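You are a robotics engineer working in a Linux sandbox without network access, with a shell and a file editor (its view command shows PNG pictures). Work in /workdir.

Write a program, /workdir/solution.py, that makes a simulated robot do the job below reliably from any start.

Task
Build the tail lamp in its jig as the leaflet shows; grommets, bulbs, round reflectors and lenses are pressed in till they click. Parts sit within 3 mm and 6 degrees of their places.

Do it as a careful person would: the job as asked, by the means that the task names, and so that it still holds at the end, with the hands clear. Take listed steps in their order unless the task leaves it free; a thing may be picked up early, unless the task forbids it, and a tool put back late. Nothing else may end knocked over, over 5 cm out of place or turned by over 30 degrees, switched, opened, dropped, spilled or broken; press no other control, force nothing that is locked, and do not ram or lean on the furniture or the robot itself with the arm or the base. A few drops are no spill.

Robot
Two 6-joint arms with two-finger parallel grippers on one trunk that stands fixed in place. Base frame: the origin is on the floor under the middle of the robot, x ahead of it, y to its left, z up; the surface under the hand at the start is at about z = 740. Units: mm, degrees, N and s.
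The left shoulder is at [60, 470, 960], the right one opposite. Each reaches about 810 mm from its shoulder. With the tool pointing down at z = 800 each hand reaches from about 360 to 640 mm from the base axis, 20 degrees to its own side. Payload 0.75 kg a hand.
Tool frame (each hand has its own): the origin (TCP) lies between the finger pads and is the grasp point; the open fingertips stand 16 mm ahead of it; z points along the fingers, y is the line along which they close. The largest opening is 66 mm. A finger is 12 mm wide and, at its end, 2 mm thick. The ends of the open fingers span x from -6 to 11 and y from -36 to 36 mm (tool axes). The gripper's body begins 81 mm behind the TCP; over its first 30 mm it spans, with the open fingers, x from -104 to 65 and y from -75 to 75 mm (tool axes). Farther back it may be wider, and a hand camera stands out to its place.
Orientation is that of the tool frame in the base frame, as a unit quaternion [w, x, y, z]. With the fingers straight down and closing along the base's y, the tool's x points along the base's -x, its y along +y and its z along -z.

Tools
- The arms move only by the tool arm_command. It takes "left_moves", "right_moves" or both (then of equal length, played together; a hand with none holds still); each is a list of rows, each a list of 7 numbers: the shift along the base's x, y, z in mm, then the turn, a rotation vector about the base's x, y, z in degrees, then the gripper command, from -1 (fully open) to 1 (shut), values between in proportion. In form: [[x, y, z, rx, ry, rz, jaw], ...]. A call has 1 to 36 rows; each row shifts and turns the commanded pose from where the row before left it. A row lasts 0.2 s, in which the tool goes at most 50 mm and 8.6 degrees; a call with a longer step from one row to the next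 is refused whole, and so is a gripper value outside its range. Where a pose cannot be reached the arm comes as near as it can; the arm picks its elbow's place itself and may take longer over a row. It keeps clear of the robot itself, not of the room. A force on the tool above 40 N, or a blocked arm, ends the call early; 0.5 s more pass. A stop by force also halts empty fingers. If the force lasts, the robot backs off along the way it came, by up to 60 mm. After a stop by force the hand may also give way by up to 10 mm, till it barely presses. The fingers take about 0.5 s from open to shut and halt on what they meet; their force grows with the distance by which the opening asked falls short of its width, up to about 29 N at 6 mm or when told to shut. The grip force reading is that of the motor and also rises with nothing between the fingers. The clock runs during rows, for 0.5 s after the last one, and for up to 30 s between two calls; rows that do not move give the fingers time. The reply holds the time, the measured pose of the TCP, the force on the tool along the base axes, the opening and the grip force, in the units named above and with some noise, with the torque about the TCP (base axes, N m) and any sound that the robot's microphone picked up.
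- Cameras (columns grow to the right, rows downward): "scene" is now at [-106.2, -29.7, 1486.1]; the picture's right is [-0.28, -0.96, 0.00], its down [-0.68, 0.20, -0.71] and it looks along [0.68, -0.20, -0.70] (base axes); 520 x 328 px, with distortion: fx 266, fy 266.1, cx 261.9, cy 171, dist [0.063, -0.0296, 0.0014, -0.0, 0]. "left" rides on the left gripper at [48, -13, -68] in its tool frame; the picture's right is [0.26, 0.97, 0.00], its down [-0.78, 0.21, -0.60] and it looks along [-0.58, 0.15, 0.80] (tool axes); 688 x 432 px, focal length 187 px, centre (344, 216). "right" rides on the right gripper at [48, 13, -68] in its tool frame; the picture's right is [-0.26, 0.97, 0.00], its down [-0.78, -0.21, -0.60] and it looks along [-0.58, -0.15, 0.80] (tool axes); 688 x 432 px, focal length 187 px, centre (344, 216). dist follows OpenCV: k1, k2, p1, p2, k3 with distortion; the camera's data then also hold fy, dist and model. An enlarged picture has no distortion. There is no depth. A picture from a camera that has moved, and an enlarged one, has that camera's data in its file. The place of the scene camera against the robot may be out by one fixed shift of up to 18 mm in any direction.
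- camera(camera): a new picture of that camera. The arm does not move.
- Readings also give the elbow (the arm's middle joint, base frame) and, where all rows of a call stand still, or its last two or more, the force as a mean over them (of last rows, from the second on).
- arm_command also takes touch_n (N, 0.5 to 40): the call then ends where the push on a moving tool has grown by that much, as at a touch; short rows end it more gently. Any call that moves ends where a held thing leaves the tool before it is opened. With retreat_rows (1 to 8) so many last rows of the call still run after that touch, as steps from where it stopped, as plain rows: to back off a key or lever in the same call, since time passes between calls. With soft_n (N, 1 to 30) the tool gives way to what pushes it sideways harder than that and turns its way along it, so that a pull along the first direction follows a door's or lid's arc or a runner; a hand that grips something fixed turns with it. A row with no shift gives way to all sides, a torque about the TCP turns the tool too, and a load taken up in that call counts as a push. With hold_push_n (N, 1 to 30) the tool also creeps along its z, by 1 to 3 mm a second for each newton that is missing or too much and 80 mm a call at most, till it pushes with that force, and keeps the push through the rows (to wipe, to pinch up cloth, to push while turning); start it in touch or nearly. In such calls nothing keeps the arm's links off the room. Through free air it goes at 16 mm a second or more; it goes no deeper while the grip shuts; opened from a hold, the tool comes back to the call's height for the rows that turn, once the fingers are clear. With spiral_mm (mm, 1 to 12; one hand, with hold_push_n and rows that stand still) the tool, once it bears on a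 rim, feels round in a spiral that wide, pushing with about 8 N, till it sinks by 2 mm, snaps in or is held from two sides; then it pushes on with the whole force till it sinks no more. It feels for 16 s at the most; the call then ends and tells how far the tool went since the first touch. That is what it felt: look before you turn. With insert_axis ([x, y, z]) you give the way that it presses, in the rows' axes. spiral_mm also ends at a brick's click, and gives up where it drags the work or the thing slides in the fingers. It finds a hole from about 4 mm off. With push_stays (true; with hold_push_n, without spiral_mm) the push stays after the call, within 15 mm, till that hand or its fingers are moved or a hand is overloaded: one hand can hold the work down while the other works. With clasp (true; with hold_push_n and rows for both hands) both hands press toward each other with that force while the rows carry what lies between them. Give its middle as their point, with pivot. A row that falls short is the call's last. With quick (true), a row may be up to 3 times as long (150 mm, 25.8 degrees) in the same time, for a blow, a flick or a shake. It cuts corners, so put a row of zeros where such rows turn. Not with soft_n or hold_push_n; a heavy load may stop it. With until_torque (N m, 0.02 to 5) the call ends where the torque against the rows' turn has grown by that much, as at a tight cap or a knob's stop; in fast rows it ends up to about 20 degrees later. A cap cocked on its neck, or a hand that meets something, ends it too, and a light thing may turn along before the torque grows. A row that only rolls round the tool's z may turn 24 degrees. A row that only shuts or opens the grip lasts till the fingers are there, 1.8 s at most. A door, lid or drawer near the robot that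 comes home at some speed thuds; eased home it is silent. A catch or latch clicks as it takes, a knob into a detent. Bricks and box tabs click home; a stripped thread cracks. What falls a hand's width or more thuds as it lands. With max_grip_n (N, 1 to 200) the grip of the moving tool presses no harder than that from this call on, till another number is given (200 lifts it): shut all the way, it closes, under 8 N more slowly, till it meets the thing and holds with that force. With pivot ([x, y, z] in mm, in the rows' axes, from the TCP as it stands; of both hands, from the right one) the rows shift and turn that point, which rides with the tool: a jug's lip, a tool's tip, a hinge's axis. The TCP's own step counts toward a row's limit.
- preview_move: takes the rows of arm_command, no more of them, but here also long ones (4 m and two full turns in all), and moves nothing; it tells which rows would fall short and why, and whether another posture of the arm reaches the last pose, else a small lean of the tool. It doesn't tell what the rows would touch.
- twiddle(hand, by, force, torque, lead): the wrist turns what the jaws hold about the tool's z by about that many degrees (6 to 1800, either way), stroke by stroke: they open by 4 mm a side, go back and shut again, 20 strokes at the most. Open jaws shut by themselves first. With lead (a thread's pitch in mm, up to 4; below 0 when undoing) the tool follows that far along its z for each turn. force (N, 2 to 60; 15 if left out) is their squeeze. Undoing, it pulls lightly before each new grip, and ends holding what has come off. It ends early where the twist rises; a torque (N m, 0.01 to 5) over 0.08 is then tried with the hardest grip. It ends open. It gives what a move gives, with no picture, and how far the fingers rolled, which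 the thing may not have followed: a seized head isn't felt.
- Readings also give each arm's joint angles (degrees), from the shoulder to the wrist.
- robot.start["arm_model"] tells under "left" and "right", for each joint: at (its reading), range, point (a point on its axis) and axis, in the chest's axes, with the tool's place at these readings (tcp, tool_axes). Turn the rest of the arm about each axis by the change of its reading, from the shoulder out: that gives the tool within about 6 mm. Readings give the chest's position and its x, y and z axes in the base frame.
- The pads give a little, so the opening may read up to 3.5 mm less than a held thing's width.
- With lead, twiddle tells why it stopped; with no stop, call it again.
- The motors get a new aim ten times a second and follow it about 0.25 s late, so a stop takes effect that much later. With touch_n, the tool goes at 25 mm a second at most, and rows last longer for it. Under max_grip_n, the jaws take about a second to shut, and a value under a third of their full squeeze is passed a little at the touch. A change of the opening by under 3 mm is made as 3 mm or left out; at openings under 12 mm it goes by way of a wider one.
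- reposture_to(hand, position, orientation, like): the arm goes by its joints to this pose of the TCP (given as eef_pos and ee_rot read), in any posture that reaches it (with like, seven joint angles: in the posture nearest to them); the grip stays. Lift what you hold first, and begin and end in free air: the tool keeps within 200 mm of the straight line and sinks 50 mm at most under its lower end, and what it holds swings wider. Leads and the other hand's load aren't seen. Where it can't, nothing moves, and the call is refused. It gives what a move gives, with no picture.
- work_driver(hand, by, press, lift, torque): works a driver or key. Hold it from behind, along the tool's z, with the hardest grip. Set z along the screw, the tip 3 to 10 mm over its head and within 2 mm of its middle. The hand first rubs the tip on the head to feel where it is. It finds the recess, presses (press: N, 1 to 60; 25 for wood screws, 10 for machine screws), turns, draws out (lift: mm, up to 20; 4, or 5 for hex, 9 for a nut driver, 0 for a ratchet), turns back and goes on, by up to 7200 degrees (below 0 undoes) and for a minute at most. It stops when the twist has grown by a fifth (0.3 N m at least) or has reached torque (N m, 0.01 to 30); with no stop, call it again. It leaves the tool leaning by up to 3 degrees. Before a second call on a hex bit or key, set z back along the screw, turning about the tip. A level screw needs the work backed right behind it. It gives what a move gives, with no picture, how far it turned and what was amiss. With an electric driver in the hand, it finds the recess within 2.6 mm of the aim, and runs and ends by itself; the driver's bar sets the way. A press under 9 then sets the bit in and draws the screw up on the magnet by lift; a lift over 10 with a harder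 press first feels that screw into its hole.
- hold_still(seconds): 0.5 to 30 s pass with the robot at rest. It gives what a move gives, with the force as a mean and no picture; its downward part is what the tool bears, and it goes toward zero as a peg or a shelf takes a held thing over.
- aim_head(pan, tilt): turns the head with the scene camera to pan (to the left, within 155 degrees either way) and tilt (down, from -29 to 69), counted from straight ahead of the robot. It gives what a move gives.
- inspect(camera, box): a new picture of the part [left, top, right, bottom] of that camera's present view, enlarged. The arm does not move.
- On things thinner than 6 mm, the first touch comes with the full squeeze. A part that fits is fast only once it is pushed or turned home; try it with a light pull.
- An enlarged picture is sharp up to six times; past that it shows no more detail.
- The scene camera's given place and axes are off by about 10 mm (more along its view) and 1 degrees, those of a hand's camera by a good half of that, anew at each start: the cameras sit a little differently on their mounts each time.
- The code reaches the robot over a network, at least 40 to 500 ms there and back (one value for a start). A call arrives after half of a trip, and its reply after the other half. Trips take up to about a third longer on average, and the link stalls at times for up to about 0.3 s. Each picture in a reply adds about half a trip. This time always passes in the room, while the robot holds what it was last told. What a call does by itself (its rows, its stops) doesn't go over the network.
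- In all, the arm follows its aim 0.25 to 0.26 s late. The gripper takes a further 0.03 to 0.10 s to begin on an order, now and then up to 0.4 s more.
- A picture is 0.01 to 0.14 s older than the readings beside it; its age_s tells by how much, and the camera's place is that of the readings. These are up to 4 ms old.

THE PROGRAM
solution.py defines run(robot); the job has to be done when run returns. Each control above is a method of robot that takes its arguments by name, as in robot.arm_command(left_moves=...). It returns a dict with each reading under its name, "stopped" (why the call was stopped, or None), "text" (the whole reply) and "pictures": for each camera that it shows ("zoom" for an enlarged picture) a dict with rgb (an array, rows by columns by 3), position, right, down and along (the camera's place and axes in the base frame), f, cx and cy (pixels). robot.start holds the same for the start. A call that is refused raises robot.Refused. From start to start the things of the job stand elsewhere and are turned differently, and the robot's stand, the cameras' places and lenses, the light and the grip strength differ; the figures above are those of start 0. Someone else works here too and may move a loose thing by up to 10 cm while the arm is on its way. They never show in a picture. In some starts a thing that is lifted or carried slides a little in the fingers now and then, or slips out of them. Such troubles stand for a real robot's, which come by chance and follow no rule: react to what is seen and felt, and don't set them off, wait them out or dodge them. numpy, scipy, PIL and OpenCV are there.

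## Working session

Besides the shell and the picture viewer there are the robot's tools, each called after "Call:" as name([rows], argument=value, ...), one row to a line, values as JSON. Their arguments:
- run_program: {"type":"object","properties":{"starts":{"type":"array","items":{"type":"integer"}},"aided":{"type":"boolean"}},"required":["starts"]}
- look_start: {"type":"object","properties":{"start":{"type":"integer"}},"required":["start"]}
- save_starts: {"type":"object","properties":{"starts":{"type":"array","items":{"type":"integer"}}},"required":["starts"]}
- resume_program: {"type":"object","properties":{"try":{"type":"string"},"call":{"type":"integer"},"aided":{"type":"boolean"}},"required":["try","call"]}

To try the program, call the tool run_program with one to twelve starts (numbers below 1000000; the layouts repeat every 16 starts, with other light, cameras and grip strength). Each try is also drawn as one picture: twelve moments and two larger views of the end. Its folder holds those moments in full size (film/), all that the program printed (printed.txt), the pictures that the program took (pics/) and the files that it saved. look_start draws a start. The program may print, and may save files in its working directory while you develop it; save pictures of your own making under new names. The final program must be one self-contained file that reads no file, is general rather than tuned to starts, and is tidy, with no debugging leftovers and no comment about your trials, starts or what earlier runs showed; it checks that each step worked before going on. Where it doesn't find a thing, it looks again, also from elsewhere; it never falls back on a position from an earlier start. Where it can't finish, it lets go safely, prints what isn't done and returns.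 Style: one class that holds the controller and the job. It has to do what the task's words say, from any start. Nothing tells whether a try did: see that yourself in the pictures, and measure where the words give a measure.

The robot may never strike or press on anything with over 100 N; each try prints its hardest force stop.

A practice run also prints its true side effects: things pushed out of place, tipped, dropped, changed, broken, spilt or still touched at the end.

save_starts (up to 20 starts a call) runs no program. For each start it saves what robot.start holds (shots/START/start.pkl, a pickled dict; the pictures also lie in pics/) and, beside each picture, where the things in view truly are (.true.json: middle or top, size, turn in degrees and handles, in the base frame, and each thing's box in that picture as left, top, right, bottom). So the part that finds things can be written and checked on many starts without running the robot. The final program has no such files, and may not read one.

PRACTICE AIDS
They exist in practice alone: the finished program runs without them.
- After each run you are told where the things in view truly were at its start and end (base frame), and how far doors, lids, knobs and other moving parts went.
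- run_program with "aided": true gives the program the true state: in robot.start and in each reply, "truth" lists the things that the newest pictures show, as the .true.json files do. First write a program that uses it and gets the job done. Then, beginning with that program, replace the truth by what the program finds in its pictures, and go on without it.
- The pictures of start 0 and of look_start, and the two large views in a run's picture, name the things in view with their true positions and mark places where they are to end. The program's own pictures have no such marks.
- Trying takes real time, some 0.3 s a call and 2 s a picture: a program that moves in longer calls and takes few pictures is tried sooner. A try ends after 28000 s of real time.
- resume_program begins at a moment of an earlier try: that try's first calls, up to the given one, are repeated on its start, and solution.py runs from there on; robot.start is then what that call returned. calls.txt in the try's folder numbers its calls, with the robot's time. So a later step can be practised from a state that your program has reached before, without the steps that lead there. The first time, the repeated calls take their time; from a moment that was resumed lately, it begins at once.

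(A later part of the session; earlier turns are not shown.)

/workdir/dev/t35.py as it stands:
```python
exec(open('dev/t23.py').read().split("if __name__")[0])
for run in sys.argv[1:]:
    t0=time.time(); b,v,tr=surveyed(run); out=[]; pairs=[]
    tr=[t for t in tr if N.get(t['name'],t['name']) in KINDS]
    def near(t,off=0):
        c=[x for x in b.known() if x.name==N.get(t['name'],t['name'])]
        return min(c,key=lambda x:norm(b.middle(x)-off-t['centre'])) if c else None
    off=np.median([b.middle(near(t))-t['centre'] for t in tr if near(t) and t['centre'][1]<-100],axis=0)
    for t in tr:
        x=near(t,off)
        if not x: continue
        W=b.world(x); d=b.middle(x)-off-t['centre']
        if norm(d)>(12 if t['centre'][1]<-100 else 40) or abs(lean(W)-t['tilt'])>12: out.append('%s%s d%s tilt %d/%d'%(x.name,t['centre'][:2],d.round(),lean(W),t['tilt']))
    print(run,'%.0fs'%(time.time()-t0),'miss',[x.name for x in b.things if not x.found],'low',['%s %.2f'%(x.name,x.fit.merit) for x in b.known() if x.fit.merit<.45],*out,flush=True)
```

```bash
cd /workdir; cat src/g_job.py
```

```text
    # ------------------------------------------------------------ looking round

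    def survey(self):
        """Takes the hands out of the way and finds everything on the bench."""
        for arm in self.arms.values():
            if not arm.parked:
                self.park(arm)
        if not self.head.aimed:
            self.reply = self.robot.aim_head(pan=0, tilt=52)
        tiles = [self.enlarge((u, v)) for v in (-0.135, 0.135) for u in (-0.57, -0.155, 0.26, 0.675)]
        if not self.head.aimed:
            self.head.T, self.head.aimed = self.camera_pose(tiles[0]), True
        self.take_stock(make_view(self.head, *stitch(tiles)))

    def viewpoints(self, arm, target, azimuth, distance, stances):
        """Tool poses, with their costs, that have the hand's camera that far from a point and looking at it.

        A stance is the tool's tilt with the slope at which the camera looks down.
        """
        relief, options = self.relief(), []
        for swing in (0, -30, 30, -60, 60, -100, 100, -140, 140):
            for tilt, slope in stances:
                heading = turn(z=azimuth + swing)
                eye = apply(pose(target) @ heading @ turn(y=slope), [-distance, 0, 0])
                T = pose(eye) @ heading @ turn(y=180 - tilt) @ pose(-arm.camera.T[:3, 3])
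                while inverse(arm.hand, T)[2] < 42:
                    T[:2, 3] -= 10 * unit(T[:2, 3] - SHOULDER[arm.hand][:2])
                askew = 1 - unit(apply(inv(T @ arm.camera.T), target))[2]
                cost = (strain(arm.hand, T, self.wall) + self.crowding(relief, shift(z=-10) @ T[None], 66)[0]
                        + (swing / 70) ** 2 + slope / 50 + norm(apply(T, arm.camera.T[:3, 3]) - eye) / 60
                        + 30 * max(askew - 0.15, 0))
                if np.isfinite(cost):
                    options.append((cost, T))
        return options

    def view_from(self, arm, options, opening=66):
        if not options:
            raise Setback(f'the {arm.hand} hand finds no place to look from')
        self.travel(arm, min(options, key=lambda option: option[0])[1], opening)

    def orient(self, view, *but):
        """Places a hand's picture by the large things that it shows."""
        eye = inv(self.world(view.camera))
        shown = [(len(outline(view, thing.model.shape, eye @ self.world(thing))[0]), thing)
                 for thing in self.known(*but) if thing.model.radius > 100 and thing.parent is not view.camera.parent]
        return [thing for count, thing in sorted(shown, key=lambda item: -item[0])[:2]
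                if count > 100 and self.observe(view, thing)]

    def calibrate(self, arm):
        """Learns where the hand's camera sits by the fingers, and the arm's errors by the things on the bench."""
        landmark = self.housing if arm.hand == 'left' else self.trays[0]
        for thing, swing, tilt, opening in ((self.jig, 0, 15, 66), (landmark, 30, 0, 24), (self.jig, -35, 30, 66),
                                            (landmark, -30, 25, 66), (self.jig, 40, 10, 66)):
            target = self.middle(thing if thing.found else self.jig)
            azimuth = bearing(target - SHOULDER[arm.hand]) + swing
            self.view_from(arm, self.viewpoints(arm, target, azimuth, 230, [(tilt, 50), (0, 70)]), opening)
            if swing in (0, 30):
                fingers = kind(finger_shape(self.opening(arm))[:2])
                view = self.look(arm, apply(self.tool(arm), [4, 0, 0]), 25 + opening / 4)
                fit = self.sighting(view, arm.tool, fingers)
                if fit.score > 0.35:
                    self.fuse(arm.camera, arm.tool, fit.T, fit.information)
            self.orient(self.look(arm))

    def scan(self, arm, point, radius, *but):
        """An enlarged picture from a hand's camera, made ready for finding parts in it."""
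        view = self.look(arm, point, radius)
        self.orient(view, *but)
        view.colours, view.scale = colour_maps(view.rgb), view.f / apply(inv(self.world(arm.camera)), point)[2]
        view.workplace = 1 - silhouette(view, [(finger_shape(66), inv(arm.camera.T))], 4)
        view.lamp = self.lamp_edges(view)
        return view

    def loose(self, name):
        return [part for part in self.known() if part.name == name and not part.seat]

    def seek(self, name):
        """Looks for a missing part with the head camera, then from above with the hands' cameras."""
        self.survey()
        spots = [np.array([x, y, BENCH]) for x in (370, 520, 670) for y in range(-550, 551, 220)]
        home = self.middle(self.tray(name))
        for spot in sorted(spots, key=lambda point: norm(point - home)):
            if self.loose(name):
                return
            arm = self.arms['left' if spot[1] > 0 else 'right']
            options = self.viewpoints(arm, spot, bearing(spot - SHOULDER[arm.hand]), 300, [(5, 75), (15, 60)])
            if options:
                self.view_from(arm, options)
                self.orient(self.look(arm))
                self.find(self.scan(arm, spot, 105 + KINDS[name].radius), name, 0.42)
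        if not self.loose(name):
            self.mirages.clear()
            raise Setback(f'no {name} is to be seen')

    def examine(self, arm, part, azimuth):
        """Looks at a loose part from the side to find just how it lies; an odd pose needs a second view to agree."""
        centre, model, options, best = self.middle(part), part.model, [], 0
        for cost, T in self.viewpoints(arm, centre, azimuth, 165 + model.radius / 2, [(20, 42), (5, 50), (5, 65)]):
            eye = inv(T @ arm.camera.T)
            points = apply(eye @ self.world(part), model.points[::7])
            covered = hidden(points, [(thing.model.shape, eye @ self.world(thing)) for thing in self.known(part)])
            masked = hidden(1.5 * points - 0.5 * points.mean(0), [(finger_shape(66), inv(arm.camera.T))])
            options.append((cost + 4 * covered.mean() + 8 * masked.mean(), T))
        for _ in range(3):
            self.view_from(arm, options)
            options = [(cost - min(norm(gap(T, self.tool(arm))), 110) / 40, T) for cost, T in options]
            view = self.scan(arm, self.middle(part), model.radius + 25, part)
            if model.radius > 40 and not best and lean(self.world(part)) < 4 and not self.on_lamp(self.world(part)):
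                self.loosen(part, [3, 3, 0, 0, 0, 2])
                seen = self.observe(view, part, 0.5, [6, 6, 2, 2, 2, 6])
                if seen and (part is self.housing or lens_marks(view, model, self.relative(arm.camera, part)[0]) > 0.2):
                    return
            agrees = best and self.observe(view, part, 0.35, [1, 1, 4, 4, 4, 4])
            T, fit = self.relative(arm.camera, part)[0], Record(merit=-9)
            for pixel in project(view, apply(T, model.shape[0].centre)), *self.candidates(view, part.name, 2, part):
                if fit.merit < 0.5:
                    fit = max(fit, self.recognise(view, part, pixel), key=lambda option: option.merit)
            known = self.judge(view, part, self.world(part))
            if agrees and known.merit > max(fit.merit - 0.08, 0.3):
                return self.respin(view, part)
            upright = max(lean(fit.world), lean(self.world(part))) < 8
            fit = max(fit, known, key=lambda option: option.merit)
            if fit.score > 0.35 and fit.merit > max(best - 0.25, 0.3):
                best = max(best, fit.merit)
                self.adopt(view, part, fit)
                if upright and fit.score > 0.5 and fit.rough < 2:
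                    return
        if best < 0.5:
            self.miss(part)

    def miss(self, thing, trouble='is not where it was seen'):
        """Gives up a sighting, so that the thing is looked for anew."""
        self.mirages.append((thing.name, thing.spotted))
        thing.found = False
        raise Setback(f'the {thing.name} {trouble}')

    # ------------------------------------------------------------ handling

    def holds(self, arm):
        return -5.7 < self.opening(arm) - arm.width < 3

    def seize(self, plan):
        """Comes down on a thing till the open fingers stand round it, and shuts them."""
        arm, thing = plan.arm, plan.part

        def above(height):
            T = self.world(thing) @ plan.grasp
            return pose(height * unit(UP - T[2, 1] * T[:3, 1])) @ T

        top = self.top(thing) - apply(above(0), PINCH)[2]
        self.travel(arm, above(top + 28), 66)
        self.loosen(thing, [0.5, 0.5, 0, 0, 0, 0.5])
        view = self.look(arm, self.middle(thing), thing.model.radius + 10)
        if not self.observe(view, thing, 0.35, [6, 6, 1.5 * (thing is not self.jig), 0, 0, 8]):
            self.miss(thing)
        hold = above(0)
        self.respin(view, thing)
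        plan.grasp = inv(self.world(thing)) @ hold
        arm.jaw, arm.width = min(plan.width + 9, 66), plan.width
        for spare in (0, 2):  # fingertips that meet the ground slide off their mark
            self.settle(arm, above(top + 9), 2, 3)
            if norm(self.settle(arm, above(spare), 1.4, 4, weights=(0.8, 1.4, 1))) < 4:
                return self.grip(arm, 0, 16 if thing.name == 'grommet' else 200)
        raise Setback(f'the fingers did not get round the {thing.name}')

    def take(self, plan):
        """Grips a part and checks by their opening that the fingers have it; they centre it between them."""
        arm, part, hold = plan.arm, plan.part, apply(plan.grasp, PINCH)
        self.seize(plan)
        arm.held, arm.origin, part.votes = part, self.world(part), 0.6 * part.votes
        self.attach(part, arm.tool)
        if not self.holds(arm):
            raise Setback(f'the fingers did not close on the {part.name}')
        self.loosen(part, [0.7, 1.5, 0.5, 3, 2, 3], self.tool(arm) @ pose(PINCH))
        across = np.r_[part.T[1, :3], np.radians(np.cross(hold, part.T[1, :3]))] / 0.25
        self.fuse(arm.tool, part, shift(y=-0.15 - apply(part.T, hold)[1]) @ part.T, np.outer(across, across))

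    def lift(self, arm, height=30):
        self.glide(arm, shift(z=height) @ self.tool(arm), rest=0)

    def let_go(self, arm, parent=None):
        """Opens the fingers a little and draws them up till they are clear of the part."""
        part, arm.held = arm.held, None
        part.model = KINDS[part.name]
        self.ease(arm)
        self.attach(part, parent)
        self.loosen(part, [1, 1, 2, 4, 4, 3])
        self.grip(arm, max(arm.width, self.opening(arm)) + (3 if part.name.endswith('bulb') else 6))
        self.lift(arm, max(self.top(part) - self.pinch(arm)[2], 5) + 25)

    def sight(self, arm, seat=None):
        """Measures the held part and its seat, or else the things round it, in one picture."""
        part, pads = arm.held, self.tool(arm) @ pose(PINCH)
        if not self.holds(arm):
            raise Setback(f'the {part.name} has slipped out')
        if part.name == 'grommet':
            part.model = squashed(KINDS[part.name], part.T[1, :3], self.opening(arm) + 1.25)
        aim = (self.middle(part) + self.world(seat or part)[:3, 3]) / 2
        view = self.look(arm, aim, part.model.radius + 22)
        self.loosen(part, [0.3, 0.1, 0.3, 0.5, 2, 0.5], pads)
        if not any(self.observe(view, part, 0.3, [4 * k, 0.5, 4 * k, 3, 12 * k, 3], pads) for k in (1, 2.5)):
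            raise Setback(f'the {part.name} has turned in the fingers')
        if seat:
            self.loosen(seat.parent, [0.3, 0.3, 0, 0, 0, 0.15])
            view.placed = self.observe(view, seat.parent, 0.3, [4, 4, 0.5, 0, 0, 2])
            if part is self.housing:
                overhead = self.glance(self.middle(part))
                view.placed |= self.observe(overhead, self.jig, 0.25)
                self.observe(overhead, part, 0.25)
        else:
            self.orient(view)
        return view

    def put_down(self, arm, places):
        """Sets the held part down gently at the best of these places."""
        part, (W, like) = arm.held, self.release_pose(arm, places)

        def over(height):
            return shift(z=height) @ W @ like @ inv(part.T)

        self.travel(arm, over(22))
        with suppress(Setback):
            self.sight(arm)
        self.settle(arm, over(3), 2, 2)
        self.push(arm, over(0), -2 * UP)
        self.let_go(arm)

    def slide_jig(self, plan):
        """Grips the jig, bears half of its weight and draws it over the bench, as hard as it takes."""
        arm, pull, done = plan.arm, 0, 0
        self.seize(plan)
        start = self.world(self.jig)
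        grasp, way = inv(start) @ self.tool(arm), gap(start, plan.goal)
        length = norm(way * (1, 1, 0, 0, 0, 2))

        def place():
            heading = turn(z=bearing(self.tool(arm)[:, 1]) - bearing(grasp[:, 1]))
            return shift(*(self.pinch(arm) - apply(heading @ grasp, PINCH))[:2], BENCH) @ heading

        for _ in range(45):
            if done > length - 4 or not self.holds(arm):
                break
            force = pull * start[:3, :3] @ way[:3] / length + 15 * UP
            if not self.push(arm, nudge(start, way * min(1, (done + 8) / length)) @ grasp, force):
                break
            before, done = done, gap(start, place()) @ (way * (1, 1, 0, 0, 0, 4)) / length
            pull = np.clip(pull + 1.5 - (done - before) / 5, 0, 24)
        self.assume(self.jig, place(), [6, 6, 0.2, 0.05, 0.05, 4])
        self.ease(arm)
        self.grip(arm, plan.width + 14)
        self.lift(arm, 80)
        if not self.observe(self.look(arm), self.jig) or done < length - 20:
            raise Setback('the jig did not slide to its place')

    # ------------------------------------------------------------ fitting

    def offset(self, part, seat):
        """The shift of a part from its seat, and the least turn that would bring it there."""
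        S, W = self.world(seat), self.world(part)
        D = inv(S) @ W
        angle = norm(rotvec(likenesses(part.model) @ D), axis=1).min() if part.model.symmetry else lean(D)
        return W[:3, 3] - S[:3, 3], angle

    def insert(self, arm, seat):
        """Feels the held part into its seat, trying round it and twisting where it meets the rim, and pushes it in."""
        part, how, (_, like) = arm.held, HANDLING[seat.name], self.release_pose(arm, [self.world(seat)])
        twists = np.arange(5 if part.name.endswith('bulb') else 1 + bool(part.model.symmetry)) * 160 / part.model.radius

        def over(height, aside=(0, 0), twist=0):
            return shift(*aside, height) @ self.world(seat) @ turn(z=twist) @ like @ inv(part.T)

        def height():
            return self.offset(part, seat)[0][2]

        def enters(aside, twist):
            self.push(arm, over(height() - 1, aside, twist), -7 * UP)
            return self.clicks > 0 or height() < how.entry - 2.2

        self.travel(arm, over(how.entry + 22))
        view = self.sight(arm, seat)
        if not view.placed and len(part.tried) == 1:
            raise Setback(f'the {seat.parent.name} is not where it was seen')
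        self.respin(view, part)
        like = self.release_pose(arm, [self.world(seat)])[1]
        if norm(rotvec(inv(over(0)) @ self.tool(arm))) > 25:
            self.travel(arm, over(how.entry + 22))
        for attempt, aside in enumerate(SEEK):
            if attempt % 2 == 0:
                self.settle(arm, over(how.entry + 6), 2, 2, part.T[:3, 3])
                self.sight(arm, seat)
            if self.settle(arm, over(how.entry + 3, aside), 1, 4, part.T[:3, 3])[2] > 5:
                raise Setback(f'something is in the way of the {part.name}')
            self.glide(arm, over(how.entry - 3, aside), 2.5)
            self.push(arm, over(height() - 1, aside), -4 * UP)
            twist = next((twist for twist in twists * (-1) ** attempt if enters(aside, twist)), None)
            if twist is None:
                self.ease(arm)
                continue
            if part.name.endswith('bulb'):
                part.T, twist = part.T @ turn(z=-twist), 0
            aside = self.offset(part, seat)[0][:2] / 2
            for force in range(10, 1 + (how.push if lean(self.tool(arm)) > 152 else min(how.push, 10)), 4):
                before = height()
                if self.clicks > 0 or not self.push(arm, over(before, aside, twist / 2), -force * UP):
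                    break
                if not how.clicks and height() > before - 1:
                    break
            if self.clicks > 0:
                return
            self.ease(arm)
            self.sight(arm, seat)
            if height() < how.entry - 2.2 and self.is_started(part, seat):
                return
        raise Setback(f'the {part.name} does not go in')

    def press(self, part):
        """Presses on a part's top with the fingertips, harder and harder till it clicks or is down."""
        how, top, clicks = HANDLING[part.name], apply(self.world(part), part.model.height * UP), self.clicks
        stances = [(turn(z=azimuth) @ turn(y=180 - tilt), np.array([4 + np.clip(tilt / 2, -5, 5), 0, 16]))
                   for azimuth in range(0, 360, 10) for tilt in range(-10, 46, 5)]
        tools = np.array([pose(top + 6 * UP) @ heading @ pose(-tip) for heading, tip in stances])
        costs = self.pose_costs(self.relief(part), tools, how.tips, 9) + ((180 - lean(tools)) / 15) ** 2
        costs += [norm(rotvec(inv(self.tool(arm)) @ tools), axis=1) / 60 + 4 * arm.parked for arm in self.arms.values()]
        hand, best = np.unravel_index(costs.argmin(), costs.shape)
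        arm, (heading, tip) = self.arms[HANDS[hand]], stances[best]

        def over(z):
            return shift(*top[:2], z) @ heading @ pose(-tip)

        if np.isinf(costs.min()):
            raise Setback(f'no hand can press on the {part.name}')
        self.travel(arm, over(top[2] + 15), how.tips)
        self.grip(arm, how.tips)
        self.observe(self.look(arm, top, 60), self.housing)
        top = apply(self.world(part), part.model.height * UP)
        self.settle(arm, over(top[2] + 5), 1.2, 4, tip)
        self.push(arm, over(top[2]), -4 * UP)
        for force in (10, 16, 22, 26, 30, 34) if clicks < how.clicks else (8, 12, 14):
            if self.clicks > clicks or not self.push(arm, over(apply(self.tool(arm), tip)[2]), -force * UP):
                break
        self.ease(arm)
        self.lift(arm, 25)
        return arm

    def is_started(self, part, seat):
        """Whether a part stands in its seat straight enough to be pressed home."""
        shifted, turned = self.offset(part, seat)
        depth = HANDLING[part.name].entry - shifted[2]
        return depth > 0 and norm(shifted[:2]) < (6 if depth > 4.5 else 3.2) and turned < 330 / part.model.radius

    def is_home(self, part, seat):
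        shifted, turned = self.offset(part, seat)
        return norm(shifted) < 2.5 and turned < min(6, 250 / part.model.radius)

    def fit(self, arm, seat):
        """Puts the held part into its seat, presses it till it clicks and looks whether it is home."""
        part, how = arm.held, HANDLING[seat.name]
        self.clicks = min(self.clicks, 0) * (part.name == 'collar')  # a collar may have pulled its grommet loose
        part.tried.append(seat)
        self.insert(arm, seat)
        self.let_go(arm, seat.parent)
        try:
            for presses in range(3):
                view = self.look(arm, self.middle(part), part.model.radius + 30)
                self.observe(view, seat.parent, 0.3, [3, 3, 2, 1, 1, 2] if seat.parent is self.housing else None)
                self.assume(part, seat.T, [0.5, 0.5, 3, 1.5, 1.5, 1], seat.parent)
                seen = self.observe(view, part, 0.3, [3, 3, 4, 10, 10, 3])
                if self.clicks >= how.clicks and (how.clicks or seen and self.is_home(part, seat)):
                    return self.record(part, seat)
                if presses == 2 or not (seen and how.tips and self.is_started(part, seat)):
                    raise Setback(f'the {part.name} is not home')
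                arm = self.press(part)
        finally:
            if not part.seat:
                self.attach(part, None)

    def record(self, part, seat):
        """Notes a part as fitted; should the housing have left its place meanwhile, that is to be done again."""
        part.seat, seat.part, self.clicks, nest = seat, part, 0, self.seats[0]
        self.attach(part, seat.parent)
        if HANDLING[part.name].clicks:
            self.assume(part, seat.T, np.full(6, 0.3), seat.parent)
        if norm(self.offset(self.housing, nest)[0]) > 4:
            self.housing.seat = nest.part = None
            self.attach(self.housing, None)

    # ------------------------------------------------------------ the job

    def handle(self, plan, seats):
        """Looks closely at a part, takes it, and fits it or puts it down elsewhere; what hems it in is moved first."""
        part, centre = plan.part, self.middle(plan.part)
        if np.isfinite(plan.cost):
            self.examine(plan.arm, part, bearing((self.world(part) @ plan.grasp)[:, 1]) - 90)
        else:
            hand = 'left' if centre[1] > 0 else 'right'
            self.examine(self.arms[hand], part, bearing(centre - SHOULDER[hand]))
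        under = next((seat for seat in seats if norm(self.offset(part, seat)[0]) < 7), None)
        if under and (self.clicks > 0 if HANDLING[part.name].clicks else self.is_home(part, under)):
            return self.record(part, under)
        plan = self.plan(part, seats)
        if np.isinf(plan.cost):
            for other in self.known(part, self.jig, *self.trays) if seats else ():
                if not other.seat and norm(self.middle(other) - centre) < part.model.radius + other.model.radius:
                    return self.handle(self.plan(other, []), [])
            self.miss(part, 'cannot be taken as it seems to lie')
        self.take(plan)
        self.lift(plan.arm)
        if part.name.endswith('bulb'):
            self.respin(self.sight(plan.arm), part)
        if plan.stop is None:
            self.fit(plan.arm, plan.seat)
        else:
            self.put_down(plan.arm, [plan.stop])

    def open_seats(self):
        """The empty seats of the leaflet's first unfinished step."""
        empty = [seat for seat in self.seats if not seat.part]
        return [seat for seat in empty if seat.name == empty[0].name]

    def advance(self):
        """Handles the part that is easiest to bring to one of the open seats."""
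        seats = self.open_seats()
        if not self.loose(seats[0].name):
            self.seek(seats[0].name)
        plans = [self.plan(part, seats) for part in self.loose(seats[0].name)]
        self.handle(min(plans, key=lambda plan: plan.cost - 50 * self.on_lamp(plan.part.T)), seats)

    def clear_hands(self):
        """After a setback: sets down what a hand still holds and draws the hands up."""
        for arm in self.arms.values():
            part = arm.held
            if part and self.holds(arm) and self.clicks < 1:
                with suppress(Setback):
                    self.lift(arm)
                    self.put_down(arm, self.resting_places(self.relief(part), part, arm.origin) or [arm.origin])
            with suppress(Setback):
                if arm.held:
                    self.let_go(arm)
                    part.found = self.clicks > 0
                elif not arm.parked:
                    if self.opening(arm) > arm.jaw + 4:
                        self.grip(arm, self.opening(arm) + 10)
                    self.lift(arm)

    def persist(self, step, done, tries):
        """Repeats a step till it is done, with a fresh look after every setback; tells whether it got done."""
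        look = False
        for _ in range(tries):
            if done():
                break
            try:
                if look:
                    self.survey()
                look = False
                step()
            except (Setback, self.robot.Refused, np.linalg.LinAlgError) as trouble:
                print(f'Trying again: {trouble}.')
                self.clear_hands()
                look = True
        return done()

    def prepare(self):
        """Finds the things and learns the arms' errors."""
        if not self.jig.found:
            self.survey()
        if not self.jig.found:
            raise Setback('the jig is not to be seen')
        for arm in self.arms.values():
            if not arm.calibrated:
                self.calibrate(arm)
                arm.calibrated = True
        self.map_bench()
        # An amber lens catches only on its own side, and the tray has them in the order of their seats.
        lenses = sorted(self.loose('amber lens'), key=lambda part: norm(self.middle(part) - self.middle(self.trays[1])))
        for lens, seat in zip(lenses, self.seats[-2:]):
            lens.likely = seat

    def place_jig(self):
        """Brings the jig within easy reach of both arms, after moving what lies in its way."""
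        plan = self.plan_slide()
        if not plan:
            self.jig_placed = True
        elif plan.in_way:
            cv2.fillConvexPoly(self.lane, cv2.convexHull((plan.track - GRID).reshape(-1, 2)[:, ::-1].astype('i4')), 1)
            self.lane = cv2.dilate(self.lane, disc(15))
            self.handle(self.plan(plan.in_way[0], []), [])
        else:
            self.slide_jig(plan)

    def build(self):
        """Goes through the leaflet's steps in their order."""
        if self.persist(self.prepare, lambda: all(arm.calibrated for arm in self.arms.values()), 4):
            self.persist(self.place_jig, lambda: self.jig_placed, 6)
            self.lane[:] = 0
            for count in range(len(self.seats)):
                if not self.persist(self.advance, lambda: sum(bool(seat.part) for seat in self.seats) > count, 12):
                    break
        for arm in self.arms.values():
            with suppress(Setback):
                if not arm.parked:
                    self.park(arm)
        undone = [seat.name for seat in self.seats if not seat.part]
        print('Not fitted: ' + ', '.join(undone) if undone else 'The tail lamp is built.')


def run(robot):
    LampBuilder(robot).build()
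```

```bash
cd /workdir; (python3 dev/t35.py 030_start81 030_start84 2>&1 | tail -8; python3 dev/t6.py 3 2>&1 | tail -8)
```

```text
030_start81 67s miss [] low []
030_start84 35s miss [] low []
3 JIG [491. -30.] y-89 e37 ASIDE amber bulb 4.7 [ 516. -303.] -> [341. -30.] y-89 e7 r[  0. -60.]t7 c0.9 9s H w56 t7 c0.0 
    white bulb [ 514. -392.] lean 85: take [inf  0.]| seat [27.  0.] [0.9 0.9]| pl 210 => R67*90/12.9 
    amber bulb [ 516. -324.] lean 90: take [inf 0.2]| seat [-92.   0.] [0.9 1. ]| pl 210 => R45/5.6 
    reflector [336. 469.] lean 179: take [0.9 inf]| seat [ 30. -58.] [0. 0.]| pl 180 => L142*90/12.0 32s
```

```bash
cd /workdir; cp solution.py /tmp/solution_031.py; rm -rf /tmp/src_031; cp -r src /tmp/src_031; df -h /workdir | tail -1; free -m | head -2; python3 -c "import solution"
```

```text
/dev/vda        252G   25G   57G  31% /
               total        used        free      shared  buff/cache   available
Mem:            3984         397        3242          13         628        3586
```

Call:
run_program(starts=[100,101,102,103,104,105,106,107])

```text
start 100: the program ran to its end; ended at 1755 s after 1057 calls; force stops 0; side effects: none; picture: runs/031_start100/film.png
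truly, at the start (base frame, mm): lamp jig middle [571.0, -12.0, 756.0], turned -14.0 degrees; lamp housing middle [633.0, 269.0, 764.0], turned -89.0 degrees; reflector bowl middle [706.0, -182.0, 757.0], turned -164.0 degrees; reflector bowl middle [720.0, -313.0, 757.0], turned 124.0 degrees; reflector bowl middle [655.0, -366.0, 762.0], turned -90.0 degrees; reflector bowl middle [654.0, -530.0, 753.0], turned -148.0 degrees; steel collar middle [401.0, -296.0, 761.0], turned 10.0 degrees; steel collar middle [438.0, -304.0, 761.0], turned -64.0 degrees; steel collar middle [400.0, -488.0, 749.0], turned -176.0 degrees; amber bulb middle [494.0, -203.0, 770.0], turned -56.0 degrees; white bulb middle [522.0, -300.0, 770.0], turned 3.0 degrees; white bulb middle [407.0, -379.0, 770.0], turned 103.0 degrees; amber bulb middle [550.0, -446.0, 770.0], turned -104.0 degrees; amber lens middle [524.0, 187.0, 767.0], turned -89.0 degrees; red lens middle [522.0, 317.0, 767.0], turned -89.0 degrees; amber lens middle [439.0, 186.0, 767.0], turned -89.0 degrees
truly, at the end (base frame, mm): lamp jig middle [461.0, -3.0, 756.0], turned -4.0 degrees; lamp housing middle [461.0, -1.0, 777.0], turned -4.0 degrees; reflector bowl middle [434.0, 10.0, 789.0], turned -89.0 degrees; steel collar middle [373.0, 62.0, 775.0], turned -8.0 degrees; steel collar middle [465.0, 56.0, 775.0], turned -99.0 degrees; steel collar middle [556.0, 51.0, 775.0], turned -176.0 degrees; amber bulb middle [370.0, 14.0, 794.0], turned 176.0 degrees; amber lens middle [370.0, 14.0, 803.0], turned 176.0 degrees; red lens middle [461.0, 9.0, 803.0], turned 176.0 degrees; amber lens middle [553.0, 3.0, 803.0], turned -4.0 degrees; round reflector middle [428.0, -47.0, 776.0], turned 166.0 degrees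; round reflector middle [488.0, -51.0, 776.0], turned -168.0 degrees; rubber grommet middle [556.0, 51.0, 769.0], turned -96.0 degrees
Trying again: the grommet is not home.
The tail lamp is built.

start 101: the program ran to its end; ended at 1330 s after 831 calls; force stops 0; side effects: none; picture: runs/031_start101/film.png
truly, at the start (base frame, mm): lamp jig middle [511.0, 30.0, 756.0], turned 179.0 degrees; lamp housing middle [528.0, 270.0, 764.0], turned -90.0 degrees; reflector bowl middle [591.0, -212.0, 762.0], turned -156.0 degrees; reflector bowl middle [532.0, -325.0, 762.0], turned 81.0 degrees; reflector bowl middle [623.0, -284.0, 753.0], turned -155.0 degrees; reflector bowl middle [474.0, -494.0, 758.0], turned 64.0 degrees; steel collar middle [465.0, -292.0, 761.0], turned -62.0 degrees; steel collar middle [302.0, -286.0, 761.0], turned -55.0 degrees; steel collar middle [408.0, -459.0, 761.0], turned -86.0 degrees; amber bulb middle [514.0, -202.0, 770.0], turned -35.0 degrees; white bulb middle [632.0, -316.0, 750.0], turned -87.0 degrees; white bulb middle [460.0, -377.0, 770.0], turned 157.0 degrees; amber bulb middle [526.0, -512.0, 761.0], turned 99.0 degrees; amber lens middle [418.0, 190.0, 767.0], turned -90.0 degrees; red lens middle [405.0, 388.0, 767.0], turned -101.0 degrees; amber lens middle [333.0, 190.0, 767.0], turned -90.0 degrees
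truly, at the end (base frame, mm): lamp jig middle [392.0, 3.0, 756.0], turned -180.0 degrees; lamp housing middle [392.0, 2.0, 777.0], turned -179.0 degrees; reflector bowl middle [299.0, -9.0, 789.0], turned 120.0 degrees; steel collar middle [484.0, -54.0, 775.0], turned -157.0 degrees; steel collar middle [392.0, -56.0, 775.0], turned -49.0 degrees; steel collar middle [300.0, -57.0, 775.0], turned -89.0 degrees; amber bulb middle [300.0, -9.0, 794.0], turned 0.0 degrees; amber lens middle [484.0, -6.0, 803.0], turned 1.0 degrees; red lens middle [392.0, -8.0, 803.0], turned 1.0 degrees; amber lens middle [300.0, -9.0, 803.0], turned -179.0 degrees; round reflector middle [361.0, 50.0, 776.0], turned 4.0 degrees; round reflector middle [421.0, 51.0, 776.0], turned -115.0 degrees; rubber grommet middle [300.0, -57.0, 769.0], turned -129.0 degrees; rubber grommet middle [392.0, -56.0, 769.0], turned 145.0 degrees; rubber grommet middle [484.0, -54.0, 769.0], turned 103.0 degrees; worn brake pad middle [583.0, 653.0, 907.0], turned -105.0 degrees
The tail lamp is built.

start 102: the program ran to its end; ended at 1552 s after 885 calls; force stops 0; side effects: none; picture: runs/031_start102/film.png
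truly, at the start (base frame, mm): lamp jig middle [480.0, -30.0, 756.0], turned -90.0 degrees; lamp housing middle [528.0, 270.0, 764.0], turned -90.0 degrees; reflector bowl middle [415.0, -464.0, 762.0], turned 78.0 degrees; reflector bowl middle [592.0, -300.0, 762.0], turned -5.0 degrees; reflector bowl middle [555.0, -366.0, 762.0], turned -90.0 degrees; reflector bowl middle [571.0, -517.0, 753.0], turned -19.0 degrees; steel collar middle [507.0, -347.0, 761.0], turned 180.0 degrees; steel collar middle [341.0, -384.0, 761.0], turned -70.0 degrees; steel collar middle [595.0, -464.0, 761.0], turned 15.0 degrees; amber bulb middle [446.0, -219.0, 770.0], turned 79.0 degrees; white bulb middle [452.0, -323.0, 770.0], turned -74.0 degrees; white bulb middle [446.0, -366.0, 770.0], turned -21.0 degrees; amber bulb middle [496.0, -483.0, 761.0], turned -161.0 degrees; amber lens middle [418.0, 190.0, 767.0], turned -90.0 degrees; red lens middle [418.0, 320.0, 767.0], turned -90.0 degrees; amber lens middle [333.0, 190.0, 767.0], turned -90.0 degrees
truly, at the end (base frame, mm): lamp jig middle [334.0, -27.0, 756.0], turned -93.0 degrees; lamp housing middle [334.0, -26.0, 777.0], turned -93.0 degrees; reflector bowl middle [346.0, 0.0, 789.0], turned -2.0 degrees; steel collar middle [392.0, -29.0, 775.0], turned 179.0 degrees; steel collar middle [397.0, 63.0, 775.0], turned 23.0 degrees; steel collar middle [387.0, -121.0, 775.0], turned 18.0 degrees; white bulb middle [346.0, 0.0, 794.0], turned 86.0 degrees; amber lens middle [349.0, 65.0, 803.0], turned -93.0 degrees; red lens middle [344.0, -27.0, 803.0], turned 87.0 degrees; amber lens middle [339.0, -118.0, 803.0], turned -93.0 degrees; round reflector middle [288.0, 7.0, 776.0], turned 143.0 degrees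; round reflector middle [285.0, -53.0, 776.0], turned 75.0 degrees; rubber grommet middle [392.0, -29.0, 769.0], turned 126.0 degrees; rubber grommet middle [387.0, -121.0, 769.0], turned -149.0 degrees; rubber grommet middle [397.0, 63.0, 769.0], turned 75.0 degrees; rusty pad pin middle [583.0, 654.0, 921.0], turned -105.0 degrees
The tail lamp is built.

start 103: the program ran to its end; ended at 1169 s after 767 calls; force stops 0; side effects: none; picture: runs/031_start103/film.png
truly, at the start (base frame, mm): lamp jig middle [515.0, -67.0, 756.0], turned 175.0 degrees; lamp housing middle [540.0, 277.0, 764.0], turned -86.0 degrees; reflector bowl middle [551.0, -214.0, 762.0], turned -89.0 degrees; reflector bowl middle [553.0, -286.0, 762.0], turned -89.0 degrees; reflector bowl middle [587.0, -360.0, 762.0], turned -95.0 degrees; reflector bowl middle [511.0, -530.0, 753.0], turned -14.0 degrees; steel collar middle [425.0, -363.0, 761.0], turned 158.0 degrees; steel collar middle [514.0, -368.0, 761.0], turned 156.0 degrees; steel collar middle [306.0, -456.0, 761.0], turned 76.0 degrees; amber bulb middle [383.0, -203.0, 770.0], turned -172.0 degrees; white bulb middle [486.0, -313.0, 770.0], turned 25.0 degrees; white bulb middle [373.0, -281.0, 770.0], turned 80.0 degrees; amber bulb middle [443.0, -498.0, 761.0], turned -79.0 degrees; amber lens middle [436.0, 190.0, 767.0], turned -86.0 degrees; red lens middle [427.0, 320.0, 767.0], turned -86.0 degrees; amber lens middle [351.0, 184.0, 767.0], turned -86.0 degrees
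truly, at the end (base frame, mm): lamp jig middle [384.0, 8.0, 756.0], turned 180.0 degrees; lamp housing middle [383.0, 7.0, 777.0], turned 180.0 degrees; reflector bowl middle [291.0, -3.0, 789.0], turned -88.0 degrees; steel collar middle [383.0, -51.0, 775.0], turned 161.0 degrees; steel collar middle [475.0, -52.0, 775.0], turned 92.0 degrees; steel collar middle [292.0, -51.0, 775.0], turned 122.0 degrees; amber bulb middle [475.0, -3.0, 794.0], turned 179.0 degrees; white bulb middle [410.0, -3.0, 794.0], turned 0.0 degrees; amber lens middle [475.0, -3.0, 803.0], turned 0.0 degrees; red lens middle [383.0, -3.0, 803.0], turned 0.0 degrees; amber lens middle [291.0, -3.0, 803.0], turned 0.0 degrees; round reflector middle [414.0, 55.0, 776.0], turned 163.0 degrees; round reflector middle [354.0, 55.0, 776.0], turned -47.0 degrees; rubber grommet middle [383.0, -51.0, 769.0], turned -62.0 degrees; rubber grommet middle [475.0, -51.0, 769.0], turned -103.0 degrees; rubber grommet middle [291.0, -51.0, 769.0], turned -176.0 degrees
The tail lamp is built.

start 104: the program ran to its end; ended at 1370 s after 785 calls; force stops 0; side effects: none; picture: runs/031_start104/film.png
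truly, at the start (base frame, mm): lamp jig middle [428.0, -162.0, 756.0], turned -13.0 degrees; lamp housing middle [489.0, 192.0, 764.0], turned -81.0 degrees; reflector bowl middle [536.0, -318.0, 762.0], turned 39.0 degrees; reflector bowl middle [538.0, -404.0, 762.0], turned 165.0 degrees; reflector bowl middle [540.0, -472.0, 762.0], turned -18.0 degrees; reflector bowl middle [505.0, -538.0, 762.0], turned -90.0 degrees; steel collar middle [457.0, -357.0, 761.0], turned -179.0 degrees; steel collar middle [260.0, -429.0, 761.0], turned -22.0 degrees; steel collar middle [261.0, -337.0, 761.0], turned 91.0 degrees; amber bulb middle [382.0, -308.0, 770.0], turned 178.0 degrees; white bulb middle [349.0, -407.0, 770.0], turned 117.0 degrees; white bulb middle [430.0, -466.0, 772.0], turned -90.0 degrees; amber bulb middle [467.0, -594.0, 761.0], turned 57.0 degrees; amber lens middle [393.0, 96.0, 767.0], turned -81.0 degrees; red lens middle [373.0, 225.0, 767.0], turned -81.0 degrees; amber lens middle [309.0, 83.0, 767.0], turned -81.0 degrees
truly, at the end (base frame, mm): lamp jig middle [369.0, -89.0, 756.0], turned -10.0 degrees; lamp housing middle [368.0, -88.0, 777.0], turned -11.0 degrees; reflector bowl middle [461.0, -95.0, 789.0], turned 42.0 degrees; reflector bowl middle [396.0, -83.0, 789.0], turned 128.0 degrees; reflector bowl middle [343.0, -74.0, 789.0], turned -62.0 degrees; reflector bowl middle [280.0, -61.0, 789.0], turned -36.0 degrees; steel collar middle [469.0, -48.0, 775.0], turned -136.0 degrees; steel collar middle [289.0, -14.0, 775.0], turned -9.0 degrees; amber lens middle [279.0, -61.0, 803.0], turned -10.0 degrees; red lens middle [370.0, -78.0, 803.0], turned -11.0 degrees; amber lens middle [460.0, -95.0, 803.0], turned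 169.0 degrees; round reflector middle [389.0, -141.0, 776.0], turned -179.0 degrees; round reflector middle [330.0, -130.0, 776.0], turned 160.0 degrees; rubber grommet middle [469.0, -48.0, 769.0], turned 92.0 degrees; rubber grommet middle [288.0, -14.0, 769.0], turned 128.0 degrees; worn brake pad middle [533.0, 553.0, 907.0], turned -105.0 degrees
Trying again: the fingers did not get round the red lens.
The tail lamp is built.

start 105: the program ran to its end; ended at 1426 s after 938 calls; force stops 0; side effects: none; picture: runs/031_start105/film.png
truly, at the start (base frame, mm): lamp jig middle [500.0, -48.0, 756.0], turned -1.0 degrees; lamp housing middle [574.0, 243.0, 764.0], turned -97.0 degrees; reflector bowl middle [555.0, -272.0, 762.0], turned -90.0 degrees; reflector bowl middle [529.0, -342.0, 762.0], turned -105.0 degrees; reflector bowl middle [604.0, -401.0, 762.0], turned -26.0 degrees; reflector bowl middle [536.0, -502.0, 762.0], turned -31.0 degrees; steel collar middle [368.0, -423.0, 761.0], turned 6.0 degrees; steel collar middle [309.0, -353.0, 761.0], turned -119.0 degrees; steel collar middle [290.0, -523.0, 752.0], turned -6.0 degrees; amber bulb middle [307.0, -296.0, 759.0], turned -67.0 degrees; white bulb middle [612.0, -336.0, 761.0], turned -80.0 degrees; white bulb middle [349.0, -329.0, 770.0], turned -116.0 degrees; amber bulb middle [494.0, -563.0, 761.0], turned -97.0 degrees; amber lens middle [441.0, 138.0, 767.0], turned -89.0 degrees; red lens middle [439.0, 268.0, 767.0], turned -89.0 degrees; amber lens middle [356.0, 138.0, 767.0], turned -89.0 degrees
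truly, at the end (base frame, mm): lamp jig middle [397.0, -32.0, 756.0], turned -6.0 degrees; lamp housing middle [397.0, -31.0, 777.0], turned -6.0 degrees; steel collar middle [312.0, 36.0, 775.0], turned -12.0 degrees; steel collar middle [404.0, 26.0, 775.0], turned 17.0 degrees; steel collar middle [495.0, 16.0, 775.0], turned 157.0 degrees; amber bulb middle [490.0, -31.0, 794.0], turned 174.0 degrees; amber lens middle [307.0, -12.0, 803.0], turned -6.0 degrees; red lens middle [398.0, -22.0, 803.0], turned 174.0 degrees; amber lens middle [490.0, -31.0, 803.0], turned -6.0 degrees; round reflector middle [422.0, -82.0, 776.0], turned -78.0 degrees; round reflector middle [362.0, -76.0, 776.0], turned -165.0 degrees; rubber grommet middle [312.0, 36.0, 769.0], turned -98.0 degrees; rubber grommet middle [495.0, 16.0, 769.0], turned -178.0 degrees; rusty pad pin middle [583.0, 604.0, 921.0], turned -105.0 degrees; worn brake pad middle [583.0, 603.0, 907.0], turned -105.0 degrees; worn brake pad middle [587.0, 617.0, 907.0], turned 75.0 degrees
Trying again: the amber bulb lies awkwardly in the fingers.
The tail lamp is built.

start 106: the program ran to its end; ended at 1397 s after 901 calls; force stops 0; side effects: none; picture: runs/031_start106/film.png
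truly, at the start (base frame, mm): lamp jig middle [437.0, -50.0, 756.0], turned -1.0 degrees; lamp housing middle [564.0, 281.0, 764.0], turned -97.0 degrees; reflector bowl middle [550.0, -210.0, 762.0], turned -88.0 degrees; reflector bowl middle [553.0, -282.0, 762.0], turned -88.0 degrees; reflector bowl middle [555.0, -354.0, 762.0], turned -88.0 degrees; reflector bowl middle [549.0, -485.0, 758.0], turned -172.0 degrees; steel collar middle [374.0, -268.0, 761.0], turned 81.0 degrees; steel collar middle [505.0, -278.0, 761.0], turned 119.0 degrees; steel collar middle [337.0, -445.0, 761.0], turned -156.0 degrees; amber bulb middle [439.0, -427.0, 770.0], turned -160.0 degrees; white bulb middle [612.0, -282.0, 761.0], turned -75.0 degrees; white bulb middle [488.0, -318.0, 770.0], turned -25.0 degrees; amber bulb middle [494.0, -502.0, 750.0], turned 10.0 degrees; amber lens middle [403.0, 216.0, 767.0], turned -170.0 degrees; red lens middle [408.0, 322.0, 767.0], turned -89.0 degrees; amber lens middle [316.0, 272.0, 767.0], turned -114.0 degrees
truly, at the end (base frame, mm): lamp jig middle [392.0, -35.0, 756.0], turned -1.0 degrees; lamp housing middle [392.0, -34.0, 777.0], turned -1.0 degrees; reflector bowl middle [484.0, -26.0, 789.0], turned 14.0 degrees; reflector bowl middle [365.0, -24.0, 789.0], turned -116.0 degrees; reflector bowl middle [300.0, -22.0, 789.0], turned -91.0 degrees; steel collar middle [485.0, 22.0, 775.0], turned -133.0 degrees; steel collar middle [301.0, 25.0, 775.0], turned 102.0 degrees; white bulb middle [365.0, -24.0, 794.0], turned 0.0 degrees; amber lens middle [300.0, -22.0, 803.0], turned 179.0 degrees; red lens middle [392.0, -24.0, 803.0], turned 179.0 degrees; amber lens middle [484.0, -26.0, 803.0], turned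 -1.0 degrees; round reflector middle [421.0, -83.0, 776.0], turned -77.0 degrees; round reflector middle [361.0, -82.0, 776.0], turned 34.0 degrees; rubber grommet middle [301.0, 26.0, 769.0], turned -80.0 degrees; rubber grommet middle [485.0, 22.0, 769.0], turned 33.0 degrees; rusty pad pin middle [583.0, 654.0, 921.0], turned -105.0 degrees
Trying again: the collar is not home.
The tail lamp is built.

start 107: the program ran to its end; ended at 1395 s after 949 calls; force stops 0; side effects: none; picture: runs/031_start107/film.png
truly, at the start (base frame, mm): lamp jig middle [544.0, -31.0, 756.0], turned 171.0 degrees; lamp housing middle [672.0, 287.0, 764.0], turned 101.0 degrees; reflector bowl middle [463.0, -164.0, 758.0], turned -144.0 degrees; reflector bowl middle [724.0, -292.0, 753.0], turned 143.0 degrees; reflector bowl middle [655.0, -366.0, 762.0], turned -90.0 degrees; reflector bowl middle [555.0, -502.0, 753.0], turned -96.0 degrees; steel collar middle [467.0, -271.0, 761.0], turned -36.0 degrees; steel collar middle [417.0, -306.0, 761.0], turned -105.0 degrees; steel collar middle [387.0, -420.0, 752.0], turned -33.0 degrees; amber bulb middle [523.0, -230.0, 770.0], turned -94.0 degrees; white bulb middle [634.0, -283.0, 770.0], turned 157.0 degrees; white bulb middle [611.0, -362.0, 770.0], turned 176.0 degrees; amber lens middle [515.0, 193.0, 767.0], turned -88.0 degrees; red lens middle [510.0, 323.0, 767.0], turned -88.0 degrees; amber lens middle [430.0, 190.0, 767.0], turned -88.0 degrees; round reflector middle [502.0, 462.0, 749.0], turned -101.0 degrees
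truly, at the end (base frame, mm): lamp jig middle [458.0, 26.0, 756.0], turned 175.0 degrees; lamp housing middle [458.0, 25.0, 777.0], turned 175.0 degrees; reflector bowl middle [484.0, 13.0, 789.0], turned 178.0 degrees; steel collar middle [361.0, -26.0, 775.0], turned -35.0 degrees; steel collar middle [545.0, -40.0, 775.0], turned -146.0 degrees; steel collar middle [453.0, -33.0, 775.0], turned -56.0 degrees; amber bulb middle [365.0, 22.0, 794.0], turned -6.0 degrees; amber lens middle [549.0, 8.0, 803.0], turned -5.0 degrees; red lens middle [457.0, 15.0, 803.0], turned 175.0 degrees; amber lens middle [365.0, 22.0, 803.0], turned -5.0 degrees; round reflector middle [432.0, 75.0, 776.0], turned -99.0 degrees; round reflector middle [492.0, 70.0, 776.0], turned 165.0 degrees; rubber grommet middle [361.0, -25.0, 769.0], turned 21.0 degrees; rubber grommet middle [453.0, -33.0, 769.0], turned 64.0 degrees; rubber grommet middle [545.0, -40.0, 769.0], turned 51.0 degrees
The tail lamp is built.
```

```bash
cd /workdir; ls runs/031_start100; head -c 1200 runs/031_start100/calls.txt; ls runs/031_start100/film; ls runs/031_start100/pics | wc -l
```

```text
calls.txt
film
film.png
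pics
printed.txt
solution.py
1 6.3 s arm_command
2 8.4 s arm_command
3 9.6 s aim_head
4 9.7 s inspect
5 9.9 s inspect
6 10.0 s inspect
7 10.2 s inspect
8 10.4 s inspect
9 10.6 s inspect
10 10.8 s inspect
11 10.9 s inspect
12 47.0 s arm_command
13 47.2 s inspect
14 47.5 s camera
15 50.8 s arm_command
16 50.9 s inspect
17 51.3 s camera
18 54.5 s arm_command
19 54.6 s camera
20 57.7 s arm_command
21 57.8 s camera
22 61.0 s arm_command
23 61.1 s camera
24 67.1 s arm_command
25 71.2 s arm_command
26 71.3 s inspect
27 71.7 s camera
28 75.1 s arm_command
29 75.2 s inspect
30 75.6 s camera
31 79.6 s arm_command
32 79.7 s camera
33 82.8 s arm_command
34 83.0 s camera
35 86.2 s arm_command
36 86.4 s camera
37 96.2 s arm_command
38 102.5 s arm_command
39 102.7 s inspect
40 104.2 s arm_command
41 105.2 s arm_command
42 106.7 s arm_command
43 107.7 s arm_command
44 108.7 s arm_command
45 110.1 s arm_command
46 111.5 s arm_command
47 113.0 s arm_command
48 114.4 s arm_command
49 115.8 s arm_command
50 117.3 s arm_command
51 118.7 s arm_command
52 120.1 s arm_command
53 121.6 s arm_command
54 123.0 s arm_command
55 124.4 s arm_command
56 125.8 s arm_command
57 127.3 s arm_command
58 128.9 s arm_command
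59 130.3 s arm_command00_0s.png
01_75s.png
02_138s.png
03_205s.png
04_295s.png
05_405s.png
06_624s.png
07_860s.png
08_1059s.png
09_1239s.png
10_1532s.png
11_1755s.png
446
```

View /workdir/runs/031_start100/film.png

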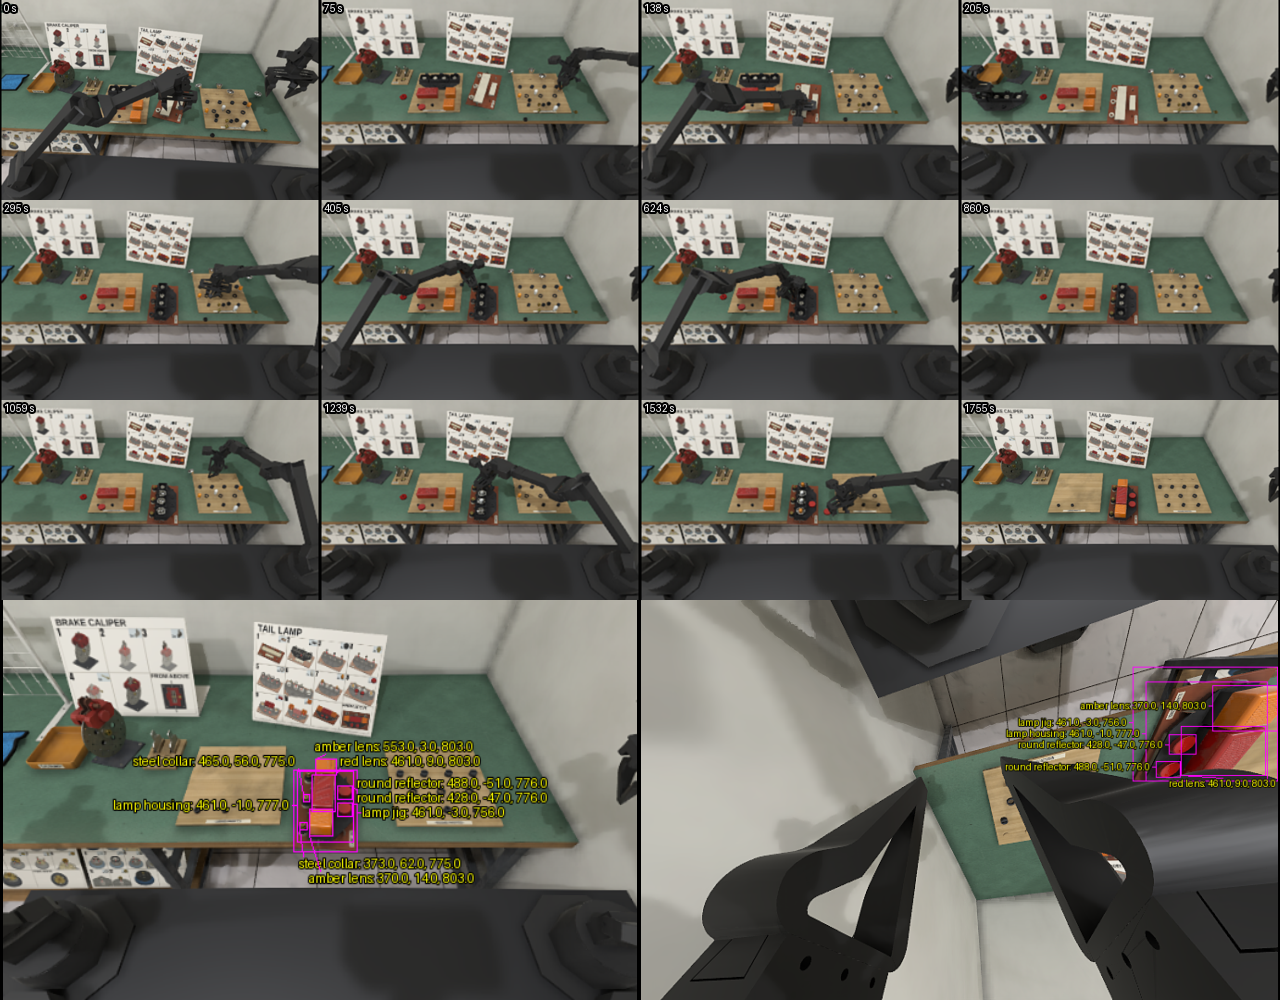

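```bash
cd /workdir; ls runs/031_start100/pics | tail -12; cat runs/031_start100/printed.txt; cat runs/031_start100/pics/$(ls runs/031_start100/pics | grep json | tail -1) | head -c 600; for s in 100 101 102 103 104 105 106 107; do echo $s $(ls runs/031_start$s/pics/*.png | wc -l) $(grep -c -E "inspect|camera" runs/031_start$s/calls.txt); done; cat mont.py
```

```text
959_zoom.json
959_zoom.png
971_zoom.json
971_zoom.png
973_zoom.json
973_zoom.png
986_zoom.json
986_zoom.png
989_zoom.json
989_zoom.png
991_zoom.json
991_zoom.png
Trying again: the grommet is not home.
The tail lamp is built.
{"position": [540.3, 257.3, 867.2], "right": [-0.9354, -0.3529, -0.0239], "down": [-0.2228, 0.5354, 0.8147], "along": [-0.2747, 0.7673, -0.5795], "f": 304.2, "cx": 325.3, "cy": 322.5, "age_s": 0.036}100 223 220
101 190 187
102 183 180
103 166 163
104 179 176
105 197 194
106 198 195
107 187 184
#!/usr/bin/env python3
# usage: mont.py out cols scale files...
import sys, numpy as np, cv2, os
out,cols,sc=sys.argv[1],int(sys.argv[2]),float(sys.argv[3])
fs=sys.argv[4:]
ims=[cv2.resize(cv2.imread(f),None,fx=sc,fy=sc,interpolation=cv2.INTER_AREA if sc<1 else cv2.INTER_CUBIC) for f in fs]
h=max(i.shape[0] for i in ims); w=max(i.shape[1] for i in ims)
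rows=(len(ims)+cols-1)//cols
M=np.zeros((rows*h,cols*w,3),np.uint8)
for k,i in enumerate(ims):
    cv2.putText(i,os.path.basename(fs[k])[:-4][:22],(2,11),0,0.4,(0,255,255),1)
    M[k//cols*h:k//cols*h+i.shape[0],k%cols*w:k%cols*w+i.shape[1]]=i
cv2.imwrite(out,M); print(M.shape)
```

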